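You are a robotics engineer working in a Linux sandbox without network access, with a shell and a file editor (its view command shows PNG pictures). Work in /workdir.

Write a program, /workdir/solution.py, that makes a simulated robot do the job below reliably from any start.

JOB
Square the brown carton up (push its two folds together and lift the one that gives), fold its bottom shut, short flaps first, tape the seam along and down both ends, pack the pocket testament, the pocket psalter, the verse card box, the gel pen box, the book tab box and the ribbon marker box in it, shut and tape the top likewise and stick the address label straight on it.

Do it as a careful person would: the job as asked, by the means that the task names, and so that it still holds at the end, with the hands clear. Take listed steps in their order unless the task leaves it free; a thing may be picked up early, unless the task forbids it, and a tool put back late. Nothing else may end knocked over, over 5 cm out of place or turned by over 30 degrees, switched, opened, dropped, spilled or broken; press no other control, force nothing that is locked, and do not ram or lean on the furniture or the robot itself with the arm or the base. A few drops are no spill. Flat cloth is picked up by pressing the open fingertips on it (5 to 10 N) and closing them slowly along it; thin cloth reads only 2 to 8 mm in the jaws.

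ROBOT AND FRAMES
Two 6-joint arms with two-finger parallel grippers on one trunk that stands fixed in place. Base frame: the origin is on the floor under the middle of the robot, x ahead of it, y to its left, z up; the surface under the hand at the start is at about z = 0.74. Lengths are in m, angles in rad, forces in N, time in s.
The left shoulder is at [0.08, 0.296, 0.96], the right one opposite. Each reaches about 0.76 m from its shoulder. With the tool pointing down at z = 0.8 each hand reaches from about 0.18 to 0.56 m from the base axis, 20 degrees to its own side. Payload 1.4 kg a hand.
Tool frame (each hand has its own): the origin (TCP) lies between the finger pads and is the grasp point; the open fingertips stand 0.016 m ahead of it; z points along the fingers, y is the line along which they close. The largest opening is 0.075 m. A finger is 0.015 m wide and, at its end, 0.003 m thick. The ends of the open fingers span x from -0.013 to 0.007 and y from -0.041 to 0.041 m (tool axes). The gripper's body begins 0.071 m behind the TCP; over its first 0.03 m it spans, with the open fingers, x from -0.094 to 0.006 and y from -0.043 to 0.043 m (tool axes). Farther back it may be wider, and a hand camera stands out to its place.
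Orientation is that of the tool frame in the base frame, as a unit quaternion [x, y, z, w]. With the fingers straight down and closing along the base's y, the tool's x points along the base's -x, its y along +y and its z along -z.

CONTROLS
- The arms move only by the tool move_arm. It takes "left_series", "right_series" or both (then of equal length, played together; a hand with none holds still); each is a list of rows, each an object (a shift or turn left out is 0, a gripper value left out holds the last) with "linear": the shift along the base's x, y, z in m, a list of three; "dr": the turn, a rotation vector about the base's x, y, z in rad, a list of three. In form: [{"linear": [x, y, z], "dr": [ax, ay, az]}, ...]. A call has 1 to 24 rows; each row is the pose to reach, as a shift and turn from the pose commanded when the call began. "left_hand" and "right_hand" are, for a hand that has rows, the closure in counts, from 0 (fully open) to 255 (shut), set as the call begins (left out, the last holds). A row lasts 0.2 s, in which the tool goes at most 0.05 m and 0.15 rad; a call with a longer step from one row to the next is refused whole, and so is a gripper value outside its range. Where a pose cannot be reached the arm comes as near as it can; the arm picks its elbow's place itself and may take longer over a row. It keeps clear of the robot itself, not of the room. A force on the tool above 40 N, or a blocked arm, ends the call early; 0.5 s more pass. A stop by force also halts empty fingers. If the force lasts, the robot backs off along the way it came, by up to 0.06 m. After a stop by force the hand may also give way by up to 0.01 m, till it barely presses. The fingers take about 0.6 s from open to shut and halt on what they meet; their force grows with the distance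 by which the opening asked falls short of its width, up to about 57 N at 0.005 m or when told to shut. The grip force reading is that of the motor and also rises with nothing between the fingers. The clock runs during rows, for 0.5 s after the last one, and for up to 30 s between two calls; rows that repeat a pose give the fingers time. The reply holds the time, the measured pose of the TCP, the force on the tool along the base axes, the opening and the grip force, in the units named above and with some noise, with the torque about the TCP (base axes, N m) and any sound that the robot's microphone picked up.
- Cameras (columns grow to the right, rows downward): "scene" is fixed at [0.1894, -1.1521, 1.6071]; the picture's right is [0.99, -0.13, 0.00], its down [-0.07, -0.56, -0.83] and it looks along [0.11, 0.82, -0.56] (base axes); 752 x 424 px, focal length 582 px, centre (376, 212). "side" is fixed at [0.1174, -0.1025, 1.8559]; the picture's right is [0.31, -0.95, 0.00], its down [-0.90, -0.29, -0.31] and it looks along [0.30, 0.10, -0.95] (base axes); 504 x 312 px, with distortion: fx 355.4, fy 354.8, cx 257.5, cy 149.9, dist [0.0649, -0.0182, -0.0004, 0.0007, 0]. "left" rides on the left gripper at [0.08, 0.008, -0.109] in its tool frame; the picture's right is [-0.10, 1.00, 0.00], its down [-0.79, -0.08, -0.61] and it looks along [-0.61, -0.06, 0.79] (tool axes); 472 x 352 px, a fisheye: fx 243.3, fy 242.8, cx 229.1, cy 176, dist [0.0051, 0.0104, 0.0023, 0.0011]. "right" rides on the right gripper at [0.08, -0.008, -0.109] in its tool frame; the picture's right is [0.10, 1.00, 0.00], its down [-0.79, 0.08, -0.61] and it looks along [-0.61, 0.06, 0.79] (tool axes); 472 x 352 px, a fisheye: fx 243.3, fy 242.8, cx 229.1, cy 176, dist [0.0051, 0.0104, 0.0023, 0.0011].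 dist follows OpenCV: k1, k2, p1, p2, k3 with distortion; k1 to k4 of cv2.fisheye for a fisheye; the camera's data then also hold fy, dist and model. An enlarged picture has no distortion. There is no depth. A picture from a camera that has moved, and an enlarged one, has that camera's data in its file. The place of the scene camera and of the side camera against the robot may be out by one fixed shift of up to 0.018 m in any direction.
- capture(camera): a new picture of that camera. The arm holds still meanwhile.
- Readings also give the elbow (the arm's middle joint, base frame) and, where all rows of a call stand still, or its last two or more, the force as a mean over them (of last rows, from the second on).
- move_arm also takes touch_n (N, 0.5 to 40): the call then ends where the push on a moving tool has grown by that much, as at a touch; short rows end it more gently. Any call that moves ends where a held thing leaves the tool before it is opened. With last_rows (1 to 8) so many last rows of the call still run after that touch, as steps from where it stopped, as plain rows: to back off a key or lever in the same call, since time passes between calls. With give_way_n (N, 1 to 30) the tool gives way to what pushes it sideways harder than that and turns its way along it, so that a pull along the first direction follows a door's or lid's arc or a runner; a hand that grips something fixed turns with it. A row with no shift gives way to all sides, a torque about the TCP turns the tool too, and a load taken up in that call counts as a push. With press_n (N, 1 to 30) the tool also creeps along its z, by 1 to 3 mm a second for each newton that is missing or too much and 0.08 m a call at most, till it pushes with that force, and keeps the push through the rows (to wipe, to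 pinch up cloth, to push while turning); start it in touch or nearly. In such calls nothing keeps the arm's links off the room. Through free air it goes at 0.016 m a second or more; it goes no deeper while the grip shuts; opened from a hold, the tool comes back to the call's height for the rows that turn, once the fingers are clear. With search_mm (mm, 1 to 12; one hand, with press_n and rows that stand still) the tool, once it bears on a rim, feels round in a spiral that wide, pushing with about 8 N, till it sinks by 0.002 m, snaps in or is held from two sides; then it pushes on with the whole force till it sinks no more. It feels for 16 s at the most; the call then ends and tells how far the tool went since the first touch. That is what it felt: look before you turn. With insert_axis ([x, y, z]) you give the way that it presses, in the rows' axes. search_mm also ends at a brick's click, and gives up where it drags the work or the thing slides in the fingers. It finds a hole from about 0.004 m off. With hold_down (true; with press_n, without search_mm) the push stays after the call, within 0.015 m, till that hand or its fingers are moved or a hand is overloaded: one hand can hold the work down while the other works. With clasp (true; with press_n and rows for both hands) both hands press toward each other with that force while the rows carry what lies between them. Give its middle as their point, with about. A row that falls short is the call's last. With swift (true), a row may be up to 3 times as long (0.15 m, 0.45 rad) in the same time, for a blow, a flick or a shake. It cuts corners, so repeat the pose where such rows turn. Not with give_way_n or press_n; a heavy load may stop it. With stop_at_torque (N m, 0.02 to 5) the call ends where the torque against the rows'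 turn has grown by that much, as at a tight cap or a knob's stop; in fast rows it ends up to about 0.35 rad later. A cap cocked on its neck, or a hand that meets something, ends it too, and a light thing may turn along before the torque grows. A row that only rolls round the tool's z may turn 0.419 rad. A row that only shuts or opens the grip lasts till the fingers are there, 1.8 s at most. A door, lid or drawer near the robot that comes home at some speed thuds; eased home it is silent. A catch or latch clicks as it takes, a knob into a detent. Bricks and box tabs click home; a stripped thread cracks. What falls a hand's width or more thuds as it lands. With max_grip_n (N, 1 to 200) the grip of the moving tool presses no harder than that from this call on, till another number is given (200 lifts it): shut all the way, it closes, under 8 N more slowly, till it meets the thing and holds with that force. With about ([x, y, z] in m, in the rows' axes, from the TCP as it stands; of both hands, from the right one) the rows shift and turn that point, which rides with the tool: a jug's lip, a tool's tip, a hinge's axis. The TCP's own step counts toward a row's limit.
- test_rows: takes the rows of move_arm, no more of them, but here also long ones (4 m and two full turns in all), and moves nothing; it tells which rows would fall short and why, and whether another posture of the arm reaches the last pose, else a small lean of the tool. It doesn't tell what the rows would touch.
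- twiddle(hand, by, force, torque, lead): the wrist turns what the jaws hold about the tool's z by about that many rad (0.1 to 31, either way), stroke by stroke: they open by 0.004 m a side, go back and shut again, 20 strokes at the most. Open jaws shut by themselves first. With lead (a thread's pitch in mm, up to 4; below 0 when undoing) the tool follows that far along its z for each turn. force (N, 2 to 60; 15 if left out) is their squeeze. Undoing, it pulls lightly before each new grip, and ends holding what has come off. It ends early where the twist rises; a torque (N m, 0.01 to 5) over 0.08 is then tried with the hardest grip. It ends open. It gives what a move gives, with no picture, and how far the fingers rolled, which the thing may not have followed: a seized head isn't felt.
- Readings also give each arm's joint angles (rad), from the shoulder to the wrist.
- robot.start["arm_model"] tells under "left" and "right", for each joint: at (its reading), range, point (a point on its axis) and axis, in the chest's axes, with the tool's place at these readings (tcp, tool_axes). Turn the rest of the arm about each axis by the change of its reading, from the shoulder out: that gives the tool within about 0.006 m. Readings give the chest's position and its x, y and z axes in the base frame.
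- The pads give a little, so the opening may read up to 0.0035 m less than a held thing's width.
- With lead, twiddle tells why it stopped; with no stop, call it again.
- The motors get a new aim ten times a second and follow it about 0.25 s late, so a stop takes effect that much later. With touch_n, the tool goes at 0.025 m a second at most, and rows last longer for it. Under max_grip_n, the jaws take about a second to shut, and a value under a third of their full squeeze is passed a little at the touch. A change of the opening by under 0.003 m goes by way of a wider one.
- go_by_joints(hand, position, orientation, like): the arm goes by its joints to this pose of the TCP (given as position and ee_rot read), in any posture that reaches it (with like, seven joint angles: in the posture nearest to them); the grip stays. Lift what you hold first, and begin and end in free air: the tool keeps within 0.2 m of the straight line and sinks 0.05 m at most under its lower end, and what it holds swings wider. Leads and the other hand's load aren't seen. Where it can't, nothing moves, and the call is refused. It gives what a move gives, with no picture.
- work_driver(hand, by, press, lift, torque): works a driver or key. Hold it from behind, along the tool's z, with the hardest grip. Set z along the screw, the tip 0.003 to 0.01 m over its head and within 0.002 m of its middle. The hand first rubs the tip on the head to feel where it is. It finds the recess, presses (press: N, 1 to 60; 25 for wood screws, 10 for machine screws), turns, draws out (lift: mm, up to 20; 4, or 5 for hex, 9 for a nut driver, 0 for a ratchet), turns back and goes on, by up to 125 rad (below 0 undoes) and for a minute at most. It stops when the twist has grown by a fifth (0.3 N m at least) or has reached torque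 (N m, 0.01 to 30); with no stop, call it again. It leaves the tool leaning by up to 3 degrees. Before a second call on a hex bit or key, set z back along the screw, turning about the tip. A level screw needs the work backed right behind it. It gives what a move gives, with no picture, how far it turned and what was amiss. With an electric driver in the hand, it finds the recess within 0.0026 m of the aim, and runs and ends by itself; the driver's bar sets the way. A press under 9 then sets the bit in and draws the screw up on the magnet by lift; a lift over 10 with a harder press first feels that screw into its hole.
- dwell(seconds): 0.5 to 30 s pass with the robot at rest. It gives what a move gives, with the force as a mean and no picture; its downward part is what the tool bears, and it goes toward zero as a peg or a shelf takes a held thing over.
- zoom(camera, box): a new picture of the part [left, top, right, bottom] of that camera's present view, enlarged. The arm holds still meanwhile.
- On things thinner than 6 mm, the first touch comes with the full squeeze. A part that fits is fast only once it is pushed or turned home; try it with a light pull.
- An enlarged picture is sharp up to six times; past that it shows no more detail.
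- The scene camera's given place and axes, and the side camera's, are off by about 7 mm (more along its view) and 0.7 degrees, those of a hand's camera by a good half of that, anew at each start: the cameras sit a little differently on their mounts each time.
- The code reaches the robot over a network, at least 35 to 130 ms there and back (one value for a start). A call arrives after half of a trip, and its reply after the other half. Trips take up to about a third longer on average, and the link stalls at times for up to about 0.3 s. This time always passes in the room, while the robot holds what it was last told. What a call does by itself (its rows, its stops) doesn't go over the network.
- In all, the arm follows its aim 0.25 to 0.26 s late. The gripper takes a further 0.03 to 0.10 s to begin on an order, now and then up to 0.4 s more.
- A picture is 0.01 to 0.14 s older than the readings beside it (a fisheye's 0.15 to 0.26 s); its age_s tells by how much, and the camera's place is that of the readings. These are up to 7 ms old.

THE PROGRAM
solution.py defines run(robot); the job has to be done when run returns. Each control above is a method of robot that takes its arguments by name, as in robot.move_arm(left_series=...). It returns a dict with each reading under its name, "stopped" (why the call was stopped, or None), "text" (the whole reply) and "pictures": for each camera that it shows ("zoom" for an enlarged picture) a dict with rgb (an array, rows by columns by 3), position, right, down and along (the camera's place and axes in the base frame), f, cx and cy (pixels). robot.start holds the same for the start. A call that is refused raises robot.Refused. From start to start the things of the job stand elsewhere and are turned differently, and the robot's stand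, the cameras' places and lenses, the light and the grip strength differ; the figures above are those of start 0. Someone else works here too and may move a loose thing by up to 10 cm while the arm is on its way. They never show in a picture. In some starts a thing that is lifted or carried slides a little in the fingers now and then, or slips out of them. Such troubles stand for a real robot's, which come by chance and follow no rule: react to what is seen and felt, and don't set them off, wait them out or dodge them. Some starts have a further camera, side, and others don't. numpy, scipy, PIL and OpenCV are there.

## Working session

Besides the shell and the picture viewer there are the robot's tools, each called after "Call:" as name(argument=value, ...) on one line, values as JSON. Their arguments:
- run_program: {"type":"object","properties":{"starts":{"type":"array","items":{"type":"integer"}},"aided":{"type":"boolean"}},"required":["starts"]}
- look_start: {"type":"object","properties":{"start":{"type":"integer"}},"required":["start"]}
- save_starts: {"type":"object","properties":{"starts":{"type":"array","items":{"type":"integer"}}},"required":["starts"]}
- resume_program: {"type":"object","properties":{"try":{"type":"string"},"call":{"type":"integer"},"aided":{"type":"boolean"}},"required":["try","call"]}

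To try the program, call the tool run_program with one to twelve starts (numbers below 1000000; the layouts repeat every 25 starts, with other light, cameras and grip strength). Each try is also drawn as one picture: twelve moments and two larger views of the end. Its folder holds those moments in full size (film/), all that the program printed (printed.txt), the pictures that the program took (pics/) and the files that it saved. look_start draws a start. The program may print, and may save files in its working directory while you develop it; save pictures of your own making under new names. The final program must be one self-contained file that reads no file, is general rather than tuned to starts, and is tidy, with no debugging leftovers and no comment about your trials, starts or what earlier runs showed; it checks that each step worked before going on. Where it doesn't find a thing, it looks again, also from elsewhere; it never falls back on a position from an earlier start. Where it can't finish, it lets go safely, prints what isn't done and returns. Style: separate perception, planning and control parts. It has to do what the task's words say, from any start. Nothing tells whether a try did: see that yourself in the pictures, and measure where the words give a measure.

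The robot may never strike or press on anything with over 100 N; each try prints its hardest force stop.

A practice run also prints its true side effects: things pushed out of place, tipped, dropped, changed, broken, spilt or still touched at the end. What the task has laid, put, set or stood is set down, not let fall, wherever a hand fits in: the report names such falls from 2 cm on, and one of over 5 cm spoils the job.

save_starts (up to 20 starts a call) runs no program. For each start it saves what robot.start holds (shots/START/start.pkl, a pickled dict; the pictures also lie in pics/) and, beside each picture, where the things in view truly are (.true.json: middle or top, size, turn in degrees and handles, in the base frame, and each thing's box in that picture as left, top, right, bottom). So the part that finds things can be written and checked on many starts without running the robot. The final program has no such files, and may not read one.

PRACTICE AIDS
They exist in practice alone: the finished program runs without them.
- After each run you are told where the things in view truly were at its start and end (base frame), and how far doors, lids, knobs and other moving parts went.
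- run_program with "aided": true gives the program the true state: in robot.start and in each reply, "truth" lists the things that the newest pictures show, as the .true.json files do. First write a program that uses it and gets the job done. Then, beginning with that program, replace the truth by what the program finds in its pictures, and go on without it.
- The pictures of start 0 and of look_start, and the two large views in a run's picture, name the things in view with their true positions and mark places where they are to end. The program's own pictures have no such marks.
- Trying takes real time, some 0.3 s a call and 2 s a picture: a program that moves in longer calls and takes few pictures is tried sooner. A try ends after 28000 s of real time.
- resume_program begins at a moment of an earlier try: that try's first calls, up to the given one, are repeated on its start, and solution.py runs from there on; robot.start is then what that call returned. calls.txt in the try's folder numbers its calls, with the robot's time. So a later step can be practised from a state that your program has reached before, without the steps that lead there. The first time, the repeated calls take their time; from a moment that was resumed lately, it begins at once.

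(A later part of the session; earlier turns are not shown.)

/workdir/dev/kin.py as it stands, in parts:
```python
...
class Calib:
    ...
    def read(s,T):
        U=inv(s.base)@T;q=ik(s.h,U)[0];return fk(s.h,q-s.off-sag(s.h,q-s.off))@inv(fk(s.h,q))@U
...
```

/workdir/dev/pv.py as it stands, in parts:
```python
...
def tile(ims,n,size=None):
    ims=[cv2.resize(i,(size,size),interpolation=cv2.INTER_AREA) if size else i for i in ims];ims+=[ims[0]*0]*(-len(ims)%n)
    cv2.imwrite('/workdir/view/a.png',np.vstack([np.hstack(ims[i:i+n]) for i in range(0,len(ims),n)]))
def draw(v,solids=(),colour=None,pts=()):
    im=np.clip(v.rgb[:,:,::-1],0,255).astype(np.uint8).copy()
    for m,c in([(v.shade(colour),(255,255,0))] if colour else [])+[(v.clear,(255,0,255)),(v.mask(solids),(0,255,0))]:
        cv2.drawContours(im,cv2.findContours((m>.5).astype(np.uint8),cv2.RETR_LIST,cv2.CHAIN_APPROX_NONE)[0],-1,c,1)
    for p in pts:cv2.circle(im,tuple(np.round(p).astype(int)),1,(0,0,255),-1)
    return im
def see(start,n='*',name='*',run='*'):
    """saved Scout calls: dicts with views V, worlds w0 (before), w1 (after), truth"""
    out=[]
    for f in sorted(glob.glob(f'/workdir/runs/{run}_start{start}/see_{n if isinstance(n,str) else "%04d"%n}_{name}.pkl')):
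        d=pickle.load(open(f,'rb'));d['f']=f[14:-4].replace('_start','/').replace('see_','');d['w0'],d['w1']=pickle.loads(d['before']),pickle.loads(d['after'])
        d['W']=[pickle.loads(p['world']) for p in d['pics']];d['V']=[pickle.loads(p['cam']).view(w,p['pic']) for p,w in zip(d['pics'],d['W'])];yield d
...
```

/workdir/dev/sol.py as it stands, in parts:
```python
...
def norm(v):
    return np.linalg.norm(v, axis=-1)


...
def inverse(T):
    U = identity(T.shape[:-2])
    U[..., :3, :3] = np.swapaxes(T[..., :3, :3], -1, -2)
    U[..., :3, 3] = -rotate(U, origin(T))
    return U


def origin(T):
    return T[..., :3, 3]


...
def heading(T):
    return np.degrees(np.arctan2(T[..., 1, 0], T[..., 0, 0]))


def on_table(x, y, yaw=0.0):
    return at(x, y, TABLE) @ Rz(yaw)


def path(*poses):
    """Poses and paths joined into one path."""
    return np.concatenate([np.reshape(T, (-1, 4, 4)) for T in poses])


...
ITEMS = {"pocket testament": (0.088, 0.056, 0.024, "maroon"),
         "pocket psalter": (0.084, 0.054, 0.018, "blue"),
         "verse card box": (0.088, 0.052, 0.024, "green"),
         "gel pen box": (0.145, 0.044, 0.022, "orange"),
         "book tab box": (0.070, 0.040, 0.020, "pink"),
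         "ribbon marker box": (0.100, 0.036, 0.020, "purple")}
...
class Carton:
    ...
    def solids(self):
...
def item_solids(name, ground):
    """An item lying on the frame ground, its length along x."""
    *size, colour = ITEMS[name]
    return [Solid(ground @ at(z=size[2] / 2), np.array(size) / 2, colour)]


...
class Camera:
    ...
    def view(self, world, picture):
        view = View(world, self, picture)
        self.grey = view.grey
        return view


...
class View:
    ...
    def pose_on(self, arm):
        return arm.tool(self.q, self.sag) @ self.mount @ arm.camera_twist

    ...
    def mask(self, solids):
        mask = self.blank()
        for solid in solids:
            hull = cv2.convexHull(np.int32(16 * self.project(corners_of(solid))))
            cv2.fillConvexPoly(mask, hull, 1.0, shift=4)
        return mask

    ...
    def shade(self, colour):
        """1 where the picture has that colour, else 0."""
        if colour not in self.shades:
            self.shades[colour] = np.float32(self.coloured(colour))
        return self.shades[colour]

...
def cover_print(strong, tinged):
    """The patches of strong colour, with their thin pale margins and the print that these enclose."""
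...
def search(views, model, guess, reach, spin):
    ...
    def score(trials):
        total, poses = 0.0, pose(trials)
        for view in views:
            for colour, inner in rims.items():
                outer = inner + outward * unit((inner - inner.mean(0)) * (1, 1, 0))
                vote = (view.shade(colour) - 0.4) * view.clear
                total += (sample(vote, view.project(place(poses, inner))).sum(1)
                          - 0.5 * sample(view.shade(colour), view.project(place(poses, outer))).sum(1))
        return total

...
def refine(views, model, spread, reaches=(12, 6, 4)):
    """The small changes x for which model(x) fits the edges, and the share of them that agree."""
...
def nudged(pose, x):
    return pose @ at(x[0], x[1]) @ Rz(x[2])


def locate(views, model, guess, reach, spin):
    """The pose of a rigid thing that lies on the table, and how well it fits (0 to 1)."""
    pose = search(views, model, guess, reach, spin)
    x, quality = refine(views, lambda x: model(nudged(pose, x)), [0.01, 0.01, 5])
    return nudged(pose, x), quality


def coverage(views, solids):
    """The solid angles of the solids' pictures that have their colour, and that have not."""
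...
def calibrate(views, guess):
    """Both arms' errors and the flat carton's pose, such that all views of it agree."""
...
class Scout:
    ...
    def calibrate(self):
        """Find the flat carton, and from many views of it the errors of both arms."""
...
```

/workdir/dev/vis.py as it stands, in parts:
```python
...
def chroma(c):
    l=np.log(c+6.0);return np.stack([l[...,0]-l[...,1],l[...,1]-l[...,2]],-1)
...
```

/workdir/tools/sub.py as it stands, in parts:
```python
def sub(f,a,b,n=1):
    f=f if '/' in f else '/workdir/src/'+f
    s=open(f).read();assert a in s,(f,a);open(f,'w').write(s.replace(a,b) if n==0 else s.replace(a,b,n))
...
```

```bash
cd /workdir; cat src/50_planning.py src/56_plan_goods.py
```

```text
# ======================================================================================
# Planning: clearances, routes and the tuning of manoeuvres
# ======================================================================================

@dataclass
class Move:
    """Paths of one or both hands, played together."""

    paths: dict
    step: float = 0.04                                  # the longest shift in one row
    rest: int = 0                                       # rows of standing still at the end
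    opening: dict = field(default_factory=dict)         # set as the move begins
    touch: tuple = ()                                   # what fingertips and load may touch
    ignore: tuple = ()                                  # what moves along, or is gone by then

    def of(self, hand):
        """One hand's share of the move."""
        return replace(self, paths={hand: self.paths[hand]},
                       opening={h: width for h, width in self.opening.items() if h == hand})


def gaps(centres, radii, solids):
    """The clearance between balls (... x n x 3) and the nearest solid."""
    nearest = np.full(centres.shape[:-1], 1.0)
    for solid in solids:
        local = np.abs((centres - origin(solid.pose)) @ solid.pose[:3, :3])
        if solid.form == "drum":
            local = vec(np.hypot(local[..., 0], local[..., 1]), 0, local[..., 2])
        beyond = local - solid.half
        nearest = np.minimum(nearest, norm(np.maximum(beyond, 0)) + np.minimum(beyond.max(-1), 0))
    return nearest - radii


def ball_gaps(a, a_radii, b, b_radii):
    squares = (a * a).sum(-1)[..., None] + (b * b).sum(-1)[..., None, :]
    distances = np.sqrt(np.maximum(squares - 2 * a @ np.swapaxes(b, -1, -2), 0))
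    return (distances - a_radii[:, None] - b_radii).min((-1, -2))


def filling_balls(solids):
    centres, radii = [np.zeros((0, 3))], []
    for solid in solids:
        radius = max(solid.half.min(), 0.01)
        spans = np.maximum(solid.half - radius, 0) * (0.8 if solid.form == "drum" else 1.0)
        axes = [np.linspace(-span, span, 1 + int(np.ceil(span / radius / 1.5))) for span in spans]
        grid = np.stack(np.meshgrid(*axes), -1).reshape(-1, 3)
        centres.append(place(solid.pose, grid))
        radii += [radius] * len(grid)
    return np.concatenate(centres), np.array(radii)


class Planner:
    """Rates moves by their room: 1 or more is comfortable, under 0 collides or is out of reach."""

    JOINT_ROOM, FREE_ROOM, WORK_ROOM, ARM_ROOM, SELF_ROOM = 0.1, 0.02, 0.008, 0.05, 0.02

    def __init__(self, world):
        self.world = world
        self.obstacles = world.obstacles()
        self.loads = {hand: filling_balls(world.load.get(hand, ())) for hand in HANDS}
        self.tools = {hand: world.tool(hand) for hand in HANDS}
        self.random = np.random.default_rng(0)

    def rooms(self, move, tools, opening):
        """The room of each pose (columns) in each respect (rows)."""
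        near = [s for name, group in self.obstacles.items() for s in group
                if name in move.touch and name not in move.ignore]
        far = [s for name, group in self.obstacles.items() for s in group
               if name not in move.touch + move.ignore]
        rows, true, nominal = [], [], []
        for hand, arm in self.world.arms.items():
            poses = path(move.paths.get(hand, tools[hand]))
            q, joint_room = arm.posture(poses)
            load, load_radii = self.loads[hand]
            balls = np.concatenate([arm.balls(q, opening[hand]), place(poses, load)], 1)
            radii = np.r_[BALL_RADIUS, load_radii]
            true += [balls, radii]
            nominal += [arm.balls(q, opening[hand], true=False), BALL_RADIUS]
            if hand in move.paths:
                held = np.arange(len(BALL_RADIUS), len(radii))
                whole, body, limb, tool = ((balls[:, part], radii[part]) for part in (
                    np.r_[MOVING_BALLS, held], BODY_BALLS, LIMB_BALLS, np.r_[TOOL_BALLS, held]))
                free = np.c_[gaps(*whole, far + STAND), gaps(*nominal[-2:], STAND)[:, MOVING_BALLS]]
                rows += [joint_room / self.JOINT_ROOM, free.min(-1) / self.FREE_ROOM,
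                         gaps(*body, near).min(-1) / self.WORK_ROOM,
                         ball_gaps(*limb, *tool) / self.SELF_ROOM]
        return np.array(rows + [np.minimum(ball_gaps(*true), ball_gaps(*nominal)) / self.ARM_ROOM])

    def clearance(self, hand):
        """How far the arm and its load are now from the nearest thing."""
        return self.rooms(Move({hand: self.tools[hand]}), self.tools, self.world.opening)[1, 0] * self.FREE_ROOM

    def rate(self, moves):
        """The least room of a manoeuvre, and a cost that sums up what is lacking."""
        tools, opening = dict(self.tools), dict(self.world.opening)
        least = []
        for move in moves.values():
            opening.update(move.opening)
            least += list(self.rooms(move, tools, opening).min(1))
            tools.update({hand: path(poses)[-1] for hand, poses in move.paths.items()})
        return min(least), (np.maximum(1 - np.array(least), 0) ** 2).sum()

    def descend(self, rate, starts, spread, low, high, rounds):
        """Random descent on the cost until the room is comfortable; gives room and argument."""
        room, cost, best = min(((*rate(x), x) for x in starts), key=lambda result: result[1])
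        for _ in range(rounds):
            if room >= 0.95:
                break
            chosen = self.random.random(len(best)) < max(0.4, 1.5 / len(best))
            size = 10 ** self.random.uniform(-1.3, 0)
            x = np.clip(best + size * chosen * self.random.normal(0, spread, len(best)), low, high)
            result = rate(x)
            if result[1] < cost:
                (room, cost), best = result, x
        return room, best

    def tune(self, build, rounds=250, **ranges):
        """The manoeuvre build(**values) with most room; ranges are (preferred, low, high)."""
        preferred, low, high = np.array(list(ranges.values()), float).T

        def rate(x):
            room, cost = self.rate(build(**dict(zip(ranges, x))))
            return room, cost + 0.3 * (((x - preferred) / (high - low)) ** 2).sum()

        room, best = self.descend(rate, [preferred], (high - low) / 2, low, high, rounds)
        values = dict(zip(ranges, best))
        return Plan(room, values, build(**values))

    def route(self, hand, goal, opening):
        """A path through free air from where the hand is to the goal, or None."""
        arm = self.world.arms[hand]
        first, last = arm.posture(path(self.tools[hand], goal))[0]
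        opening = {**self.world.opening, hand: max(opening, self.world.opening[hand])}
        ends = self.rooms(Move({hand: path(self.tools[hand], goal)}), self.tools, opening)

        def through(vias):
            corners = np.vstack([first, vias.reshape(2, 6), last])
            marks = np.r_[0, np.cumsum(np.abs(np.diff(corners, axis=0) * LEVERS).max(1) + 1e-6)]
            along = np.linspace(0, marks[-1], 2 + int(marks[-1] / 0.02))
            q = np.stack([np.interp(along, marks, joint) for joint in corners.T], 1)
            return arm.tool(q, sag=0.0), along

        def rate(vias):
            poses, along = through(vias)
            # Close to the ends no more room is asked for than the ends themselves have.
            asked = np.minimum(ends[:, :1] + 6 * along, ends[:, 1:] + 6 * (along[-1] - along))
            room = self.rooms(Move({hand: poses}), self.tools, opening) + 1 - np.minimum(asked, 1)
            return room.min(), (np.maximum(1 - room, 0) ** 2).sum() + along[-1]

        straight = np.linspace(first, last, 4)[1:3]
        starts = [(straight + lift * RAISE).ravel() for lift in (0, 0.2, 0.4, 0.7)]
        low, high = np.tile(JOINT_LOW + 0.1, 2), np.tile(JOINT_HIGH - 0.1, 2)
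        room, vias = self.descend(rate, np.clip(starts, low, high), 0.6, low, high, 500)
        return through(vias)[0][1:] if room > 0.4 else None


Plan = namedtuple("Plan", "room values moves")
LEVERS = np.array([0.45, 0.45, 0.35, 0.25, 0.2, 0.15])      # how far a joint's turn moves the hand
RAISE = np.array([0, -1.0, 0, 0, 0, 0])                     # the joint motion that lifts the hand

GAZE = at(0.08, 0, -0.109) @ Ry(-17)        # the middle of what a hand's camera sees past the fingers


def plan_look(world, hand, target, distance, tilt, swing=0.0, roll=0.0):
    """Aim a hand's camera at a point, tilted from the vertical and swung out of the arm's plane."""
    outward = target - origin(world.arms[hand].foot)
    bearing = np.degrees(np.arctan2(outward[1], outward[0]))

    def build(distance, tilt, swing, roll):
        gaze = shift(target) @ Rz(bearing + swing) @ Ry(-tilt) @ DOWN @ at(z=-distance) @ Rz(roll)
        return {"hover": Move({hand: gaze @ inverse(GAZE)})}

    return Planner(world).tune(build, distance=(distance, distance - 0.06, distance + 0.1),
                               tilt=(tilt, tilt - 35, tilt + 35), swing=(swing, swing - 35, swing + 35),
                               roll=(roll, roll - 30, roll + 30))


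def plan_stand_back(world, hand):
    """Take a hand away from the carton; an empty one faces it from there."""
    if hand == "right" and world.hold is not None:
        return Plan(1.0, {}, {"hover": Move({hand: world.arms[hand].tool(GUN_STANDBY)})})
    return plan_look(world, hand, origin(world.carton.middle), 0.42, 48, 15 * (hand == "right"))


GUN_STANDBY = np.array([-0.75, -0.35, -0.35, 0.45, 0.0, 0.0])

# Distance, tilt, swing and roll of the left hand's looks at the flat carton that together
# reveal the arm's errors; the right hand's are their mirror images.
CALIBRATION_LOOKS = ((0.27, 55, -50, 0), (0.3, 30, -25, 30), (0.27, 55, 0, 30), (0.35, 45, 25, 60),
                     (0.27, 55, -25, -60), (0.27, 45, -25, -90), (0.27, 45, 0, -30),
                     (0.27, 45, 50, -60), (0.27, 30, 75, -30))
# ======================================================================================
# Planning: the goods and the label
# ======================================================================================

# The goods in the order of packing, each with the x of its pile at the carton's right end.
PILES = {"pocket testament": -0.030, "gel pen box": 0.036, "pocket psalter": -0.030,
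         "ribbon marker box": 0.036, "verse card box": -0.030, "book tab box": 0.036}
FLOOR = 0.008                       # the carton's floor over the table
TIP_HEIGHT = 0.009                  # of the fingertips over the underside of what they hold


def pile_of(world, name):
    """What is already packed on that item's pile."""
    return [other for other in world.packed if PILES[other] == PILES[name]]


def item_grip(name, pitch, roll):
    """The tool in the item's frame, leaning so that hand and camera fit into the carton."""
    along = max(0.012, ITEMS[name][0] / 2 - 0.035)
    return at(along, 0, TIP_HEIGHT) @ Rx(roll) @ Ry(-pitch) @ DOWN @ FROM_TIP


def plan_pick(world, name, rounds=60):
    planner, opening = Planner(world), min(FULL_OPENING, ITEMS[name][1] + 0.022)
    work = dict(touch=("table", *world.items), ignore=(name,))

    def tuned(ground):
        def build(pitch, roll):
            tool = ground @ item_grip(name, pitch, roll)
            return {"hover": Move({"left": at(z=0.05) @ tool}, opening={"left": opening}),
                    "lower": Move({"left": tool}, 0.015, 1, **work)}

        return planner.tune(build, rounds, pitch=(35, 30, 40), roll=(0, -4, 4))

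    return max((tuned(world.items[name] @ Rz(yaw)) for yaw in (0, 180)), key=lambda plan: plan.room)


def within_reach(world, name):
    return plan_pick(world, name).room > 0.3


def drag_goal(world, name):
    """The nearest place with a free way to it at which an item can be picked up, or None."""
    ground = world.items[name]
    others = [s for key, group in world.obstacles().items() if key not in (name, "table") for s in group]
    balls, radii = filling_balls(item_solids(name, ground))
    needed = min(0.008, gaps(balls, radii, others).min() - 0.001)
    for length in np.arange(0.03, 0.26, 0.025):
        for bearing in range(0, 360, 20):
            way = length * vec(cos(bearing), sin(bearing))
            goal = shift(way) @ ground
            inward = way @ (vec(0.46, 0.28, TABLE) - origin(ground)) > 0
            swept = balls + np.linspace(0, way, 12)[:, None]
            if inward and gaps(swept, radii, others).min() >= needed:
                if plan_pick(replace(world, items={**world.items, name: goal}), name, 0).room > 0.9:
                    return shift(way + 0.006 * unit(way)) @ ground
    return None


def next_item(world):
    """An item that can be picked up or drawn near, if possible one for the lower pile."""
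    names = sorted((name for name in PILES if name in world.items), key=lambda name: len(pile_of(world, name)))
    return next((name for name in names if within_reach(world, name) or drag_goal(world, name) is not None),
                names[0])


def plan_drag(world, name, goal):
    """Press the fingertips on an item and draw it over the table."""
    ground, arm = world.items[name], world.arms["left"]
    outward, way = origin(ground) - origin(arm.foot), origin(goal) - origin(ground)
    bearing = np.degrees(np.arctan2(outward[1], outward[0]))
    work = dict(touch=("table", *world.items), ignore=(name,))

    def build(pitch, yaw, short):
        def finger(share, z, force):
            tool = (shift(origin(ground) + share * way) @ Rz(bearing) @ at(-short, 0, ITEMS[name][2] + z)
                    @ Rz(yaw) @ Ry(-pitch) @ DOWN @ at(-0.006) @ FROM_TIP)
            return {"left": arm.pressing(tool, force * (vec(z=-1) + 0.9 * share * unit(way)))}

        return {"hover": Move(finger(0, 0.04, 0), opening={"left": 0.016}),
                "press": Move(finger(0, 0, 5), 0.008, 1, **work),
                "draw": Move(finger(1, 0, 5), 0.01, 1, **work),
                "free": Move(finger(1, 0.05, 0), 0.015, **work)}

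    return Planner(world).tune(build, pitch=(25, -10, 66), yaw=(0, -60, 60), short=(0, 0, 0.012))


def plan_stow(world, name, grip):
    """Lower the held item on its pile, the hand leaning away from the nearer long wall."""
    length, width = ITEMS[name][:2]
    pile_x = PILES[name]
    height = sum(ITEMS[other][2] for other in pile_of(world, name))
    floor = world.carton.ground @ at(z=FLOOR + height)
    nearest_end = length / 2 - HALF_LENGTH + 0.008
    inside = dict(touch=("carton", "table", "packed"))

    def build(y, lean, entry_x, entry_y, entry_lean):
        def tool(x, y, z, lean):
            return floor @ at(x, y, z + abs(sin(lean)) * width / 2) @ Ry(-lean) @ Rz(-90) @ grip

        lean *= np.sign(pile_x)
        rim = 2 * LONG_HINGE + FLAP - height
        way = blend(tool(entry_x, y + entry_y, rim + 0.025, entry_lean), tool(pile_x, y, 0.03, lean),
                    np.linspace(0, 1, 9))
        return {"hover": Move({"left": way[0]}, **inside),
                "enter": Move({"left": way[1:]}, 0.02, **inside),
                "land": Move({"left": tool(pile_x, y, 0.002, lean)}, 0.007, 1, **inside),
                "free": Move({"left": way[::-1]}, 0.03, opening={"left": width + 0.007}, **inside)}

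    plan = Planner(world).tune(build, y=(max(-0.052, nearest_end), nearest_end, -0.02), lean=(10, 0, 18),
                               entry_x=(pile_x / 3, -0.03, 0.03), entry_y=(0.005, 0, 0.04),
                               entry_lean=(5, -10, 25))
    return plan, floor @ at(pile_x, plan.values["y"]) @ Rz(90)


def label_spot(world):
    """The middle of the long flap that is better to reach."""
    mouth = world.carton.mouth
    return mouth @ at(0.039 * np.sign(0.4 - mouth[0, 3]))


def laying(world, yaw, back, z):
    """The right hand, which holds the label with that yaw, over the label's spot."""
    return {"right": label_spot(world) @ at(0, -0.03 - np.asarray(back), z) @ Rx(-32 / cos(yaw)) @ Rz(yaw)
            @ Rx(90) @ DOWN @ FROM_TIP}


def plan_peel(world):
    """Pinch the label's free end, one finger over and one under it, and lift it off."""
    work = dict(touch=("feeder", "carton"))

    def build(pitch, yaw):
        def pinch(x, z):
            return {"right": world.feeder @ at(-0.03) @ Rz(yaw) @ at(x, 0, z) @ Ry(pitch - 90)
                    @ Rz(-90) @ DOWN @ FROM_TIP}

        return {"hover": Move(pinch(-0.04, 0.04), opening={"right": 0.031}),
                "enter": Move(pinch([-0.04, 0], 0), 0.01, 2, **work),
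                "peel": Move(pinch([0, 0.01, 0, 0], [0.02, 0.045, 0.08, 0.13]), 0.006, **work),
                "later": Move(laying(world, yaw, [0, 0.055], [0.09, 0.045]), **work)}

    planner = Planner(world)
    plans = (planner.tune(build, pitch=(30, 25, 48), yaw=(0, *yaws)) for yaws in ((-40, 0), (0, 40)))
    return max(plans, key=lambda plan: plan.room)


def plan_label(world, yaw):
    """Lay the label along a long flap, far end first; the left hand presses it on."""
    spot, left, lay = label_spot(world), world.arms["left"], partial(laying, world, yaw)
    work = dict(touch=("carton",))
    away = plan_stand_back(world, "right").moves["hover"]

    def build(lean, forward):
        def press(along, z, force):
            tool = spot @ at(0, along, z) @ Rz(forward) @ Rx(-lean) @ Rz(-90) @ DOWN @ FROM_TIP
            return left.pressing(tool, vec(z=-np.asarray(force)))

        dabs = [press(along, [0.015, 0.004, 0.015], [0, 8, 0]) for along in (0.015, -0.01, -0.035)]
        return {"hover": Move({**lay(-0.015, 0.09), "left": press(0.13, 0.06, 0)},
                              opening={"left": 0.036}),
                "lay": Move(lay([-0.015, -0.005, 0], [0.045, 0.025, 0.005]), 0.007, 1, **work),
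                "press": Move({"left": press(0.038, [0.03, 0.004], [0, 8])}, 0.01, 1, **work),
                "open": Move(lay(0, 0.016), rest=3, opening={"right": 0.025}, **work),
                "out": Move(lay([0.045, 0.055], [0.025, 0.045]), 0.008, **work),
                "away": away,
                "dab": Move({"left": path(press(0.038, 0.015, 0), *dabs)}, 0.008, **work),
                "free": Move({"left": press(0, 0.06, 0)}, **work)}

    return Planner(world).tune(build, lean=(45, 30, 60), forward=(0, -10, 30))
```

```bash
cd /workdir; cat dev/pv.py; cat /tmp/a.py; cat tools/sol tools/log tools/v tools/py; ls runs/065_start104 | head -40; df -h . | tail -1
```

```text
"""offline perception helpers"""
from fake import *
import glob
STARTS=(28,8,9,11,41,23)
def load(s,cal=False):
    cams,D=pickle.load(open(glob.glob(f'/workdir/runs/064_start{s}/data.pkl')[0],'rb'));w=World();T={**lay.truth(s%25),**D[-1]['truth']}
    if cal:w.arms={h:Arm(h,x) for h,x in pickle.load(open(f'/workdir/dev/cal{s}.pkl','rb')).items()}
    for c in cams.values():c.grey=None
    for d in D: w.aim=d['aim'];d['v']=cams[d['hand']].view(w,d['pic'])
    return w,D,T
def tile(ims,n,size=None):
    ims=[cv2.resize(i,(size,size),interpolation=cv2.INTER_AREA) if size else i for i in ims];ims+=[ims[0]*0]*(-len(ims)%n)
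    cv2.imwrite('/workdir/view/a.png',np.vstack([np.hstack(ims[i:i+n]) for i in range(0,len(ims),n)]))
def draw(v,solids=(),colour=None,pts=()):
    im=np.clip(v.rgb[:,:,::-1],0,255).astype(np.uint8).copy()
    for m,c in([(v.shade(colour),(255,255,0))] if colour else [])+[(v.clear,(255,0,255)),(v.mask(solids),(0,255,0))]:
        cv2.drawContours(im,cv2.findContours((m>.5).astype(np.uint8),cv2.RETR_LIST,cv2.CHAIN_APPROX_NONE)[0],-1,c,1)
    for p in pts:cv2.circle(im,tuple(np.round(p).astype(int)),1,(0,0,255),-1)
    return im
def see(start,n='*',name='*',run='*'):
    """saved Scout calls: dicts with views V, worlds w0 (before), w1 (after), truth"""
    out=[]
    for f in sorted(glob.glob(f'/workdir/runs/{run}_start{start}/see_{n if isinstance(n,str) else "%04d"%n}_{name}.pkl')):
        d=pickle.load(open(f,'rb'));d['f']=f[14:-4].replace('_start','/').replace('see_','');d['w0'],d['w1']=pickle.loads(d['before']),pickle.loads(d['after'])
        d['W']=[pickle.loads(p['world']) for p in d['pics']];d['V']=[pickle.loads(p['cam']).view(w,p['pic']) for p,w in zip(d['pics'],d['W'])];yield d
def raw(v):return np.clip(v.rgb[:,:,::-1],0,255).astype(np.uint8)
from pv import *
ims=[];C={}
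def err(A,B,m=360):return '%d,%d,%d'%(*((origin(A)-origin(B))[:2]*1e3).round(),round((heading(A)-heading(B)+m/2)%m-m/2))
for s in STARTS:
    w,D,T=load(s,1);t=T['red tape gun'];gun=shift(t['centre'])@Rz(t['yaw'])@at(.1415,-.0505);l=T['address label'];L=shift(l['centre'])@Rz(l['yaw']+90)
    V=lambda n:[d['v'] for d in D if d['name']==n];t0=time.time()
    g,q=locate(V('gun'),gun_solids,at(.05,-.07)@gun,.15,40);o=[f'gun {err(g,gun)} {q:.2f}']
    l,q=locate(V('gun'),label_solids,search(V('gun'),lambda p:label_solids(p)+feeder_solids(p),at(.05,-.03)@L,.15,30),.012,6);o+=[f'lab {err(l,L)} {q:.2f}']
    l,q=locate(V('label'),label_solids,search(V('label'),lambda p:label_solids(p)+feeder_solids(p),at(.05,-.03)@L,.15,30),.012,6);o+=[f'{err(l,L)} {q:.2f}']
    S=gun_solids(g)+label_solids(l)
    for n in ITEMS:
        G=on_table(*T[n]['centre'][:2],T[n]['yaw']+90);g,q=locate(V('items'),partial(item_solids,n),on_table(.48,.28),.3,90);o+=[f'|{n.split()[-2][:3]} {err(g,G,180)} {q:.2f}']
        if V(n):g,q=locate(V(n),partial(item_solids,n),g,.12,90);o+=[f'({err(g,G,180)} {q:.2f})']
        S+=item_solids(n,g)
    print(s,*o,round(time.time()-t0))
    if s in(28,41):ims+=[draw(v,S,c) for v,c in zip(V('label')+V('items'),('white','maroon','orange'))]
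tile(ims,3,400)
#!/bin/bash
# sol 'args': writes a dev solution.py and rebuilds
/workdir/tools/build; printf "import sys; sys.path.insert(0,'/workdir/dev')\nimport rig\ndef run(robot): rig.run(robot,$1)\n" > /workdir/solution.py
#!/bin/bash
# log pattern [start] [run]: the dev log of the last run (of that start)
d=$(ls -d /workdir/runs/${3:-*}_start${2:-*} | sort -V | tail -1)
grep -E "${1:-.}" $d/log.txt | sed 's/  */ /g; s/\[ /[/g; s/, /,/g; s/ 0\./ ./g; s/find_//' | cut -c1-${W:-170}
#!/bin/bash
# v cols width [glob] [start] [run]: montage of the pictures saved by a run
d=$(ls -d /workdir/runs/${5:-*}_start${4:-*} | sort -V | tail -1)
python3 /workdir/tools/mont.py a $1 $2 $(eval ls $d/${3:-v*}.png)
#!/bin/bash
# py script [args]: rebuilds dev/sol.py and runs a dev script against it
/workdir/tools/build; OMP_NUM_THREADS=1 OPENBLAS_NUM_THREADS=1 PYTHONPATH=$PYTHONPATH:/workdir/dev exec python3 "$@"
calls.txt
film
film.png
log.txt
pics
printed.txt
see_0064_calibrate.pkl
see_0067_find_gun.pkl
see_0070_find_label.pkl
see_0083_overview.pkl
see_0148_calibrate.pkl
see_0151_find_gun.pkl
see_0154_find_label.pkl
see_0167_overview.pkl
snap00.pkl
solution.py
v01_setback83.png
v02_setback167.png
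/dev/vda        252G  3.0G   79G   4% /
```

```bash
cd /workdir; tools/bak ctx_2130 >/dev/null; cat > /tmp/e.py <<'E'
import sys;sys.path.insert(0,'/workdir/tools')
from sub import *
sub('42_fitting','(view.shade(colour) - 0.4) * view.clear','(view.shade(colour) - 0.25) * view.clear')
E
cat tools/sub.py; python3 /tmp/e.py; cat > /tmp/b.py <<'E'
from pv import *
def err(A,B,m=360):return '%d,%d,%d'%(*((origin(A)-origin(B))[:2]*1e3).round(),round((heading(A)-heading(B)+m/2)%m-m/2))
ims=[]
for d in see('*',name='overview',run='065'):
    o=[];S=[]
    for n in ITEMS:
        t=d['truth'][n];G=d['S']@on_table(*t['centre'][:2],t['yaw']+90)
        g,q=locate(d['V'][:2],partial(item_solids,n),on_table(.48,.28),.3,90);r,w=coverage(d['V'][:2],item_solids(n,g));o+=[f'|{n.split()[-2][:3]} {err(g,G,180)} {q:.2f} {r/(r+w+1e-9):.2f}'];S+=item_solids(n,g)
    print(d['f'],*o)
    if '104' in d['f'] and not ims:ims=[draw(v,S,'orange') for v in d['V']]
tile(ims,4,380)
E
tools/py /tmp/b.py; cat dev/t21.py
```

```text
def sub(f,a,b,n=1):
    f=f if '/' in f else '/workdir/src/'+f
    s=open(f).read();assert a in s,(f,a);open(f,'w').write(s.replace(a,b) if n==0 else s.replace(a,b,n))
def cut(f,a,b,new):
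    f=f if '/' in f else '/workdir/src/'+f
    s=open(f).read();i=s.index(a);j=s.index(b,i) if b else len(s);open(f,'w').write(s[:i]+new+s[j:])
065/103/0077_overview |poc 1,-1,0 1.00 0.99 |poc 1,-4,-1 0.90 0.95 |car 0,0,0 1.00 0.99 |pen 0,-2,0 0.95 0.86 |tab 0,0,1 1.00 1.00 |mar -4,-1,0 1.00 1.00
065/104/0083_overview |poc 6,-1,1 0.79 0.93 |poc 0,4,0 0.64 0.87 |car -4,-2,0 1.00 1.00 |pen -326,-293,20 0.00 0.00 |tab -6,0,1 1.00 0.99 |mar -5,0,1 1.00 0.97
065/104/0167_overview |poc 6,-1,0 0.79 0.92 |poc -1,4,-1 0.64 0.87 |car -5,-1,-1 1.00 0.99 |pen -321,-284,67 0.00 0.00 |tab -8,0,1 1.00 0.99 |mar -6,0,1 0.98 0.96
065/111/0081_overview |poc 2,-1,-1 0.87 0.98 |poc 7,2,0 0.74 0.92 |car 2,-1,0 1.00 1.00 |pen -1,-3,0 0.81 0.82 |tab 0,-2,0 1.00 0.98 |mar -1,-1,-1 1.00 0.99
065/115/0081_overview |poc 0,-3,0 0.91 0.97 |poc -1,-1,0 0.97 0.98 |car -2,-2,1 1.00 1.00 |pen -3,-2,1 0.93 0.91 |tab -3,-2,0 1.00 1.00 |mar -5,-2,0 0.94 0.95
065/118/0079_overview |poc -2,1,0 0.97 0.97 |poc -3,0,-1 1.00 0.99 |car -2,3,1 1.00 0.99 |pen -6,1,1 0.97 0.88 |tab -4,1,1 1.00 0.99 |mar -8,2,1 1.00 0.98
"""bundle over carton + item views (true poses) to check the left arm's sag model"""
from pv import *
import sol
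def data(s):
    if s<100:
        w,D,T=load(s,1);V=[d['v'] for d in D if d['hand']=='left' and d['name']=='cal'];I=[(d['v'],list(ITEMS),T) for d in D if d['name']=='items' or d['name'] in ITEMS]
    else:
        d=next(see(s,name='calibrate'));T=d['truth'];w=d['w1'];V=[v for v in d['V'][2:] if v.hand=='left'];o=next(see(s,name='overview'));I=[(v,list(ITEMS),o['truth']) for v in o['V']];n=None
        for d in see(s,name='[fs][it][na]*[md]'):
            if 'item' in d['f']:n=d['args'][0];I+=[(d['V'][0],[n],d['truth'])]
            elif 'stayed' in d['f'] and n and d['args'][0][0].colour==ITEMS[n][3]:I+=[(d['V'][0],[n],d['truth'])]
    G=lambda t:on_table(*t['centre'][:2],t['yaw']+90);O=[]
    for v in V+[i[0] for i in I]:v.pose=v.pose_on(w.arms['left'])
    for v,m,g in[(v,flat_solids,G(T['brown carton'])) for v in V]+[(v,partial(item_solids,n),G(t[n])) for v,N,t in I for n in N]:
        p=search([v],m,g,.04,8);f=lambda x:m(at(z=x[3])@nudged(p,x));x,q=refine([v],f,[.01,.01,5,.01],(20,10,5))
        if q>.6:O.append((v,find_edges(v,f(x),3),m,g))
    return O
for s in(111,115,104,118,103,8,11,41):
    O=data(s);sp=np.r_[Arm.ERROR_SPREAD,[.1]*3,[.0005,.0005,.3]*7];ids={}
    L=[sum(Arm.torques(Arm('left').frames(o[0].q),l,c,(0,0,-9.81*m)) for l,c,m in LINK_MASSES) for o in O]
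    def res(x,sel=lambda m:1):
        A=Arm('left',x[:18]);r=[]
        for (v,e,m,g),l in zip(O,L):
            k=ids.setdefault(getattr(m,'args',0),len(ids));P=A.tool(v.q,v.sag+np.radians(np.r_[0,x[18:21],0,0])*l)@v.mount@A.camera_twist
            r.append(.3*sel(m)*misfit(v,e,all_corners(m(nudged(g,x[21+3*k:]))),P)*400/max(400,v.focal))
        return np.r_[np.concatenate(r),x/sp]
    f=least_squares(res,0*sp,x_scale=sp,max_nfev=8);f=least_squares(res,f.x,x_scale=sp,loss='cauchy',f_scale=.6,max_nfev=8);sd=np.sqrt(np.diag(np.linalg.inv(f.jac.T@f.jac)))
    print(s,len(O),'med px %.2f'%np.median(np.abs(f.fun[:-42]/.3)),'flex',f.x[18:21],'sd',sd[18:20],'J',np.degrees(f.x[:4]).round(1),(f.x[6:9]*1e3).round(),flush=True)Traceback (most recent call last):
  File "/tmp/e.py", line 3, in <module>
    sub('42_fitting','(view.shade(colour) - 0.4) * view.clear','(view.shade(colour) - 0.25) * view.clear')
    ~~~^^^^^^^^^^^^^^^^^^^^^^^^^^^^^^^^^^^^^^^^^^^^^^^^^^^^^^^^^^^^^^^^^^^^^^^^^^^^^^^^^^^^^^^^^^^^^^^^^^^
  File "/workdir/tools/sub.py", line 3, in sub
    s=open(f).read();assert a in s,(f,a);open(f,'w').write(s.replace(a,b) if n==0 else s.replace(a,b,n))
      ~~~~^^^
FileNotFoundError: [Errno 2] No such file or directory: '/workdir/src/42_fitting'
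```

```bash
cd /workdir; cat > tools/sub.py <<'E'
import glob
def P(f):return f if '/' in f else glob.glob('/workdir/src/'+f+'*')[0]
def sub(f,a,b,n=1):
    f=P(f);s=open(f).read();assert a in s,(f,a);open(f,'w').write(s.replace(a,b) if n==0 else s.replace(a,b,n))
def cut(f,a,b,new):
    f=P(f);s=open(f).read();i=s.index(a);j=s.index(b,i) if b else len(s);open(f,'w').write(s[:i]+new+s[j:])
E
cat > tools/ed <<'E'
#!/bin/bash
# ed <<E ... E : python with sub()/cut() preloaded (file = prefix such as '42')
( echo "import sys;sys.path.insert(0,'/workdir/tools');from sub import *"; cat ) | python3 - 2>&1 | tail -2 | cut -c1-300
E
chmod +x tools/ed
tools/ed <<'E'
sub('42','(view.shade(colour) - 0.4) * view.clear','(view.shade(colour) - 0.25) * view.clear')
E
tools/py /tmp/b.py | grep 104
```

```text
065/104/0083_overview |poc 6,-1,1 0.79 0.93 |poc 0,4,0 0.64 0.87 |car -4,-2,0 1.00 1.00 |pen -15,1,-12 0.44 0.63 |tab -6,0,0 1.00 0.99 |mar -5,0,1 1.00 0.97
065/104/0167_overview |poc 6,-1,0 0.79 0.92 |poc -1,4,-1 0.64 0.87 |car -5,-1,-1 1.00 0.99 |pen -17,2,-12 0.40 0.62 |tab -8,0,1 1.00 0.99 |mar -6,0,1 0.98 0.96
```

View /workdir/view/a.png

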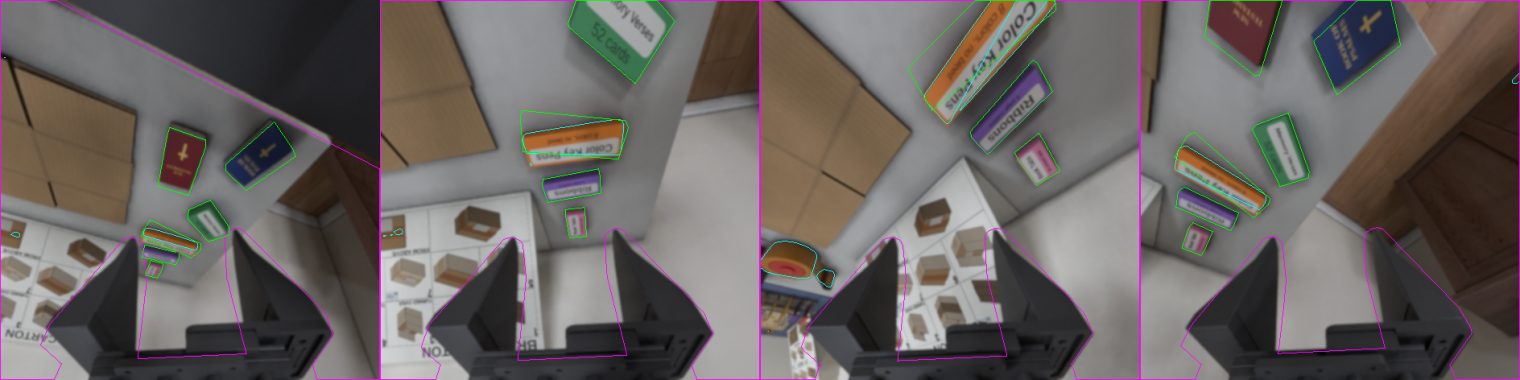

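```bash
cd /workdir; cat > /tmp/c.py <<'E'
from pv import *
d=next(see(104,name='overview',run='065'));v=d['V'][1]
np.set_printoptions(linewidth=200,precision=2,suppress=True)
c=v.chroma[150:212:2,240];print(np.degrees(np.arctan2(c[:,1],c[:,0])).astype(int));print(norm(c));print(v.light[150:212:2,240])
for s in(103,111,115,118,104):
  d=next(see(s,name='overview',run='065'));v=d['V'][1];t=d['truth']['gel pen box'];G=d['S']@on_table(*t['centre'][:2],t['yaw']+90)
  m=v.mask(item_solids('gel pen box',G))>0;c=v.chroma[m];h=np.degrees(np.arctan2(c[:,1],c[:,0]));n=norm(c)
  print(s,[(lo,np.percentile(h[(n>lo)&(n<hi)],[5,50,95]).astype(int).tolist()) for lo,hi in((.1,.3),(.3,.6),(.6,1),(1,3))])
  c=v.chroma[v.mask(d['w1'].carton.solids())>0];print('  card',np.percentile(np.degrees(np.arctan2(c[:,1],c[:,0])),[5,50,95]),np.percentile(norm(c),[5,50,95]))
E
tools/py /tmp/c.py
```

```text
[ -81   -2   30   46   52   53   54   55   57   55   54   55   55   50   36   28  149 -162 -173  176 -147 -161  -51   30   35   38   24  -50  -99 -101 -103]
[0.02 0.04 0.26 0.64 0.82 0.88 0.87 0.88 0.94 0.93 0.89 0.88 0.89 0.7  0.28 0.05 0.01 0.01 0.01 0.   0.01 0.01 0.   0.07 0.3  0.48 0.24 0.05 0.05 0.06 0.06]
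[0.62 0.58 0.49 0.43 0.44 0.48 0.59 0.7  0.69 0.67 0.68 0.7  0.71 0.73 0.91 1.07 1.08 1.03 0.84 0.7  0.73 0.93 1.07 1.05 0.88 0.67 0.51 0.48 0.49 0.5  0.53]Traceback (most recent call last):
  File "/tmp/c.py", line 8, in <module>
    print(s,[(lo,np.percentile(h[(n>lo)&(n<hi)],[5,50,95]).astype(int).tolist()) for lo,hi in((.1,.3),(.3,.6),(.6,1),(1,3))])
                 ~~~~~~~~~~~~~^^^^^^^^^^^^^^^^^^^^^^^^^^^^
    return _quantile_unchecked(
        a, q, axis, out, overwrite_input, method, keepdims, weights)
    return _ureduce(a,
                    func=_quantile_ureduce_func,
    ...<5 lines>...
                    overwrite_input=overwrite_input,
                    method=method)
    r = func(a, **kwargs)
    result = _quantile(arr,
                       quantiles=q,
    ...<2 lines>...
                       out=out,
                       weights=wgt)
    slices_having_nans = np.isnan(arr[-1, ...])
                                  ~~~^^^^^^^^^
IndexError: index -1 is out of bounds for axis 0 with size 0
```

```bash
cd /workdir; tools/ed <<'E'
cut('40','        tinged = ((hue','\n\n\ndef cover_print','''        beyond = np.abs((hue - (first + last) / 2 + 180) % 360 - 180) - (last - first) / 2
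        strong = (beyond < 0) & (saturation > least) & (saturation < most)
        tinged = (beyond < 18) & (saturation > 0.12)
        return cover_print(strong, tinged) if any(colour in item for item in ITEMS.values()) else strong''')
E
tools/py /tmp/b.py; tools/py /tmp/a.py
```

```text
065/103/0077_overview |poc 1,-1,0 1.00 0.99 |poc 1,-4,-1 0.90 0.95 |car 0,0,1 1.00 1.00 |pen 0,-2,0 1.00 0.99 |tab 0,-1,2 0.94 0.99 |mar -4,-1,0 1.00 0.99
065/104/0083_overview |poc -4,-2,0 0.88 0.92 |poc -3,-5,0 0.71 0.89 |car -4,-2,0 1.00 0.99 |pen -4,-1,0 1.00 0.98 |tab -6,0,0 1.00 0.98 |mar -5,0,1 1.00 0.97
065/104/0167_overview |poc -6,-2,0 0.84 0.90 |poc -1,4,0 0.64 0.86 |car -5,-1,-1 1.00 0.99 |pen -5,0,0 1.00 0.98 |tab -8,0,1 1.00 0.98 |mar -6,0,1 1.00 0.97
065/111/0081_overview |poc 2,-1,-1 0.88 0.99 |poc 7,2,0 0.74 0.92 |car 2,-1,0 1.00 0.99 |pen -1,-3,1 1.00 0.98 |tab 0,-2,0 1.00 0.99 |mar -1,-1,-1 1.00 0.98
065/115/0081_overview |poc 0,-3,0 1.00 0.99 |poc 0,-1,-1 0.95 0.98 |car -2,-1,1 1.00 1.00 |pen -3,-2,1 1.00 1.00 |tab -3,-2,0 1.00 1.00 |mar -5,-2,0 1.00 0.95
065/118/0079_overview |poc -2,2,0 1.00 0.98 |poc -3,0,-1 1.00 0.98 |car -2,3,1 1.00 0.98 |pen -6,1,1 1.00 0.99 |tab -4,1,1 1.00 0.98 |mar -8,3,1 1.00 0.96
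28 gun 2,-3,-1 0.69 lab -1,-2,0 0.68 -1,0,0 0.68 |poc 1,-3,0 1.00 (3,-3,0 0.98) |poc 1,-4,-1 1.00 |car 0,-3,-1 1.00 |pen 0,-4,0 1.00 (0,-6,0 0.99) |tab 1,-3,1 0.95 |mar -3,-5,0 1.00 1
8 gun 4,-3,1 0.61 lab 3,-2,0 0.85 2,-3,0 0.97 |poc 0,0,2 0.83 |poc -2,-2,0 0.88 |car 1,0,0 1.00 (1,-1,0 1.00) |pen -1,-1,0 0.99 |tab -1,-1,0 1.00 |mar 0,0,0 1.00 (-1,0,1 0.92) 1
9 gun 0,-2,0 0.70 lab 1,-3,0 0.69 0,-2,0 0.75 |poc 1,2,0 0.95 |poc 0,1,0 0.86 |car 1,2,0 1.00 (1,1,-1 0.98) |pen -2,1,0 1.00 |tab 0,2,-1 1.00 |mar -2,2,0 1.00 (-4,-1,0 0.81) 1
11 gun 4,0,0 0.75 lab 3,-2,0 0.72 2,-2,0 0.76 |poc -1,0,0 0.88 |poc -1,-1,-1 0.74 (1,0,0 1.00) |car -1,0,0 1.00 |pen -3,-2,0 1.00 |tab -3,-1,0 1.00 (0,-1,0 1.00) |mar -4,1,-1 1.00 1
41 gun 4,-5,0 0.72 lab 4,-7,0 0.75 0,-6,0 0.95 |poc -1,-1,0 0.93 |poc -1,-2,0 0.84 |car -1,-2,0 1.00 (-1,-2,0 1.00) |pen -2,-1,-1 1.00 |tab -2,-2,0 1.00 |mar -6,-1,0 1.00 (-13,-6,0 0.76) 1
23 gun 4,-3,0 0.60 lab 2,-3,1 0.66 2,-1,0 0.65 |poc 1,1,0 0.98 (0,-1,0 1.00) |poc 0,0,1 1.00 |car 1,3,-1 1.00 |pen -2,2,1 0.98 (-1,1,0 0.88) |tab 1,2,0 1.00 |mar -3,4,-1 1.00 1
```

```bash
cd /workdir; tools/ed <<'E'
sub('20','np.radians([0, 0.1, 0.1, 0.5, 0.7, 0])  ','np.radians([0, 0.045, 0, 0.5, 0.7, 0])  ')
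E
cat > /tmp/c.py <<'E'
from pv import *
def err(A,B,m=360):return '%d,%d,%d'%(*((origin(A)-origin(B))[:2]*1e3).round(),round((heading(A)-heading(B)+m/2)%m-m/2))
G=lambda t:on_table(*t['centre'][:2],t['yaw']+90)
for s in(111,115,104,118):
    d=next(see(s,name='calibrate',run='065'));arms,g,q=calibrate(d['V'][2:],d['w1'].carton.ground);S=g@inverse(d['w1'].carton.ground)@d['S'];print(s,'cal',np.median(q).round(2),q.min().round(2))
    def fix(V):
        for v in V:v.pose=v.pose_on(arms[v.hand])
        return V
    o=next(see(s,name='overview',run='065'));print(' ov',*[err(locate(fix(o['V'][:2]),partial(item_solids,n),on_table(.48,.28),.3,90)[0],S@G(o['truth'][n]),180) for n in ITEMS]);n=None
    for d in see(s,name='[fs][it][na]*[md]',run='065'):
        if 'item' in d['f']:n=d['args'][0];p,q=locate(fix(d['V'][:1]),partial(item_solids,n),d['w1'].items[n],.12,90);print(' ',n[:10],origin(p)[:2].round(2),err(p,S@G(d['truth'][n]),180),'%.2f'%q,end='')
        elif n and d['args'][0][0].colour==ITEMS[n][3]:
            x,q=refine(fix(d['V']),lambda x:item_solids(n,at(z=x[3])@nudged(p,x)),[.01,.01,5,.005],(30,15,6));print('  hover',(x*(1e3,1e3,1,1e3)).round(),'%.2f'%q,err(nudged(p,x),S@G(d['truth'][n]),180))
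E
tools/py /tmp/c.py
```

```text
111 cal 0.76 0.64
 ov 1,0,0 5,2,0 1,1,0 -2,-1,1 0,-1,0 -2,1,-1
  pocket tes [0.38 0.32] 2,0,0 1.00  hover [10. -1.  1. -3.] 0.12 0,50,0
  pocket tes [0.42 0.26] 2,0,0 0.97  hover [ 0. -2. -0. -4.] 0.97 3,-2,0
  gel pen bo [0.64 0.43] -2,-6,1 0.74  hover [ 7.  4. -1. -9.] 0.96 4,0,0
  pocket psa [0.34 0.42] 2,1,0 1.00  hover [ 2. -2. -0. -4.] 0.98 4,0,-1
  ribbon mar [0.68 0.31] -4,-3,-1 0.84  hover [10. -3.  1. -8.] 1.00 6,0,0
  verse card [0.51 0.3 ] 2,-1,0 1.00  hover [ 2. -1.  0. -5.] 1.00 4,-2,0
  book tab b [0.52 0.43] 1,-2,0 1.00  hover [ 2. -3. -0. -6.] 1.00 4,-2,0Traceback (most recent call last):
  File "/tmp/c.py", line 12, in <module>
    elif n and d['args'][0][0].colour==ITEMS[n][3]:
               ~~~~~~~~~^^^
IndexError: tuple index out of range
```

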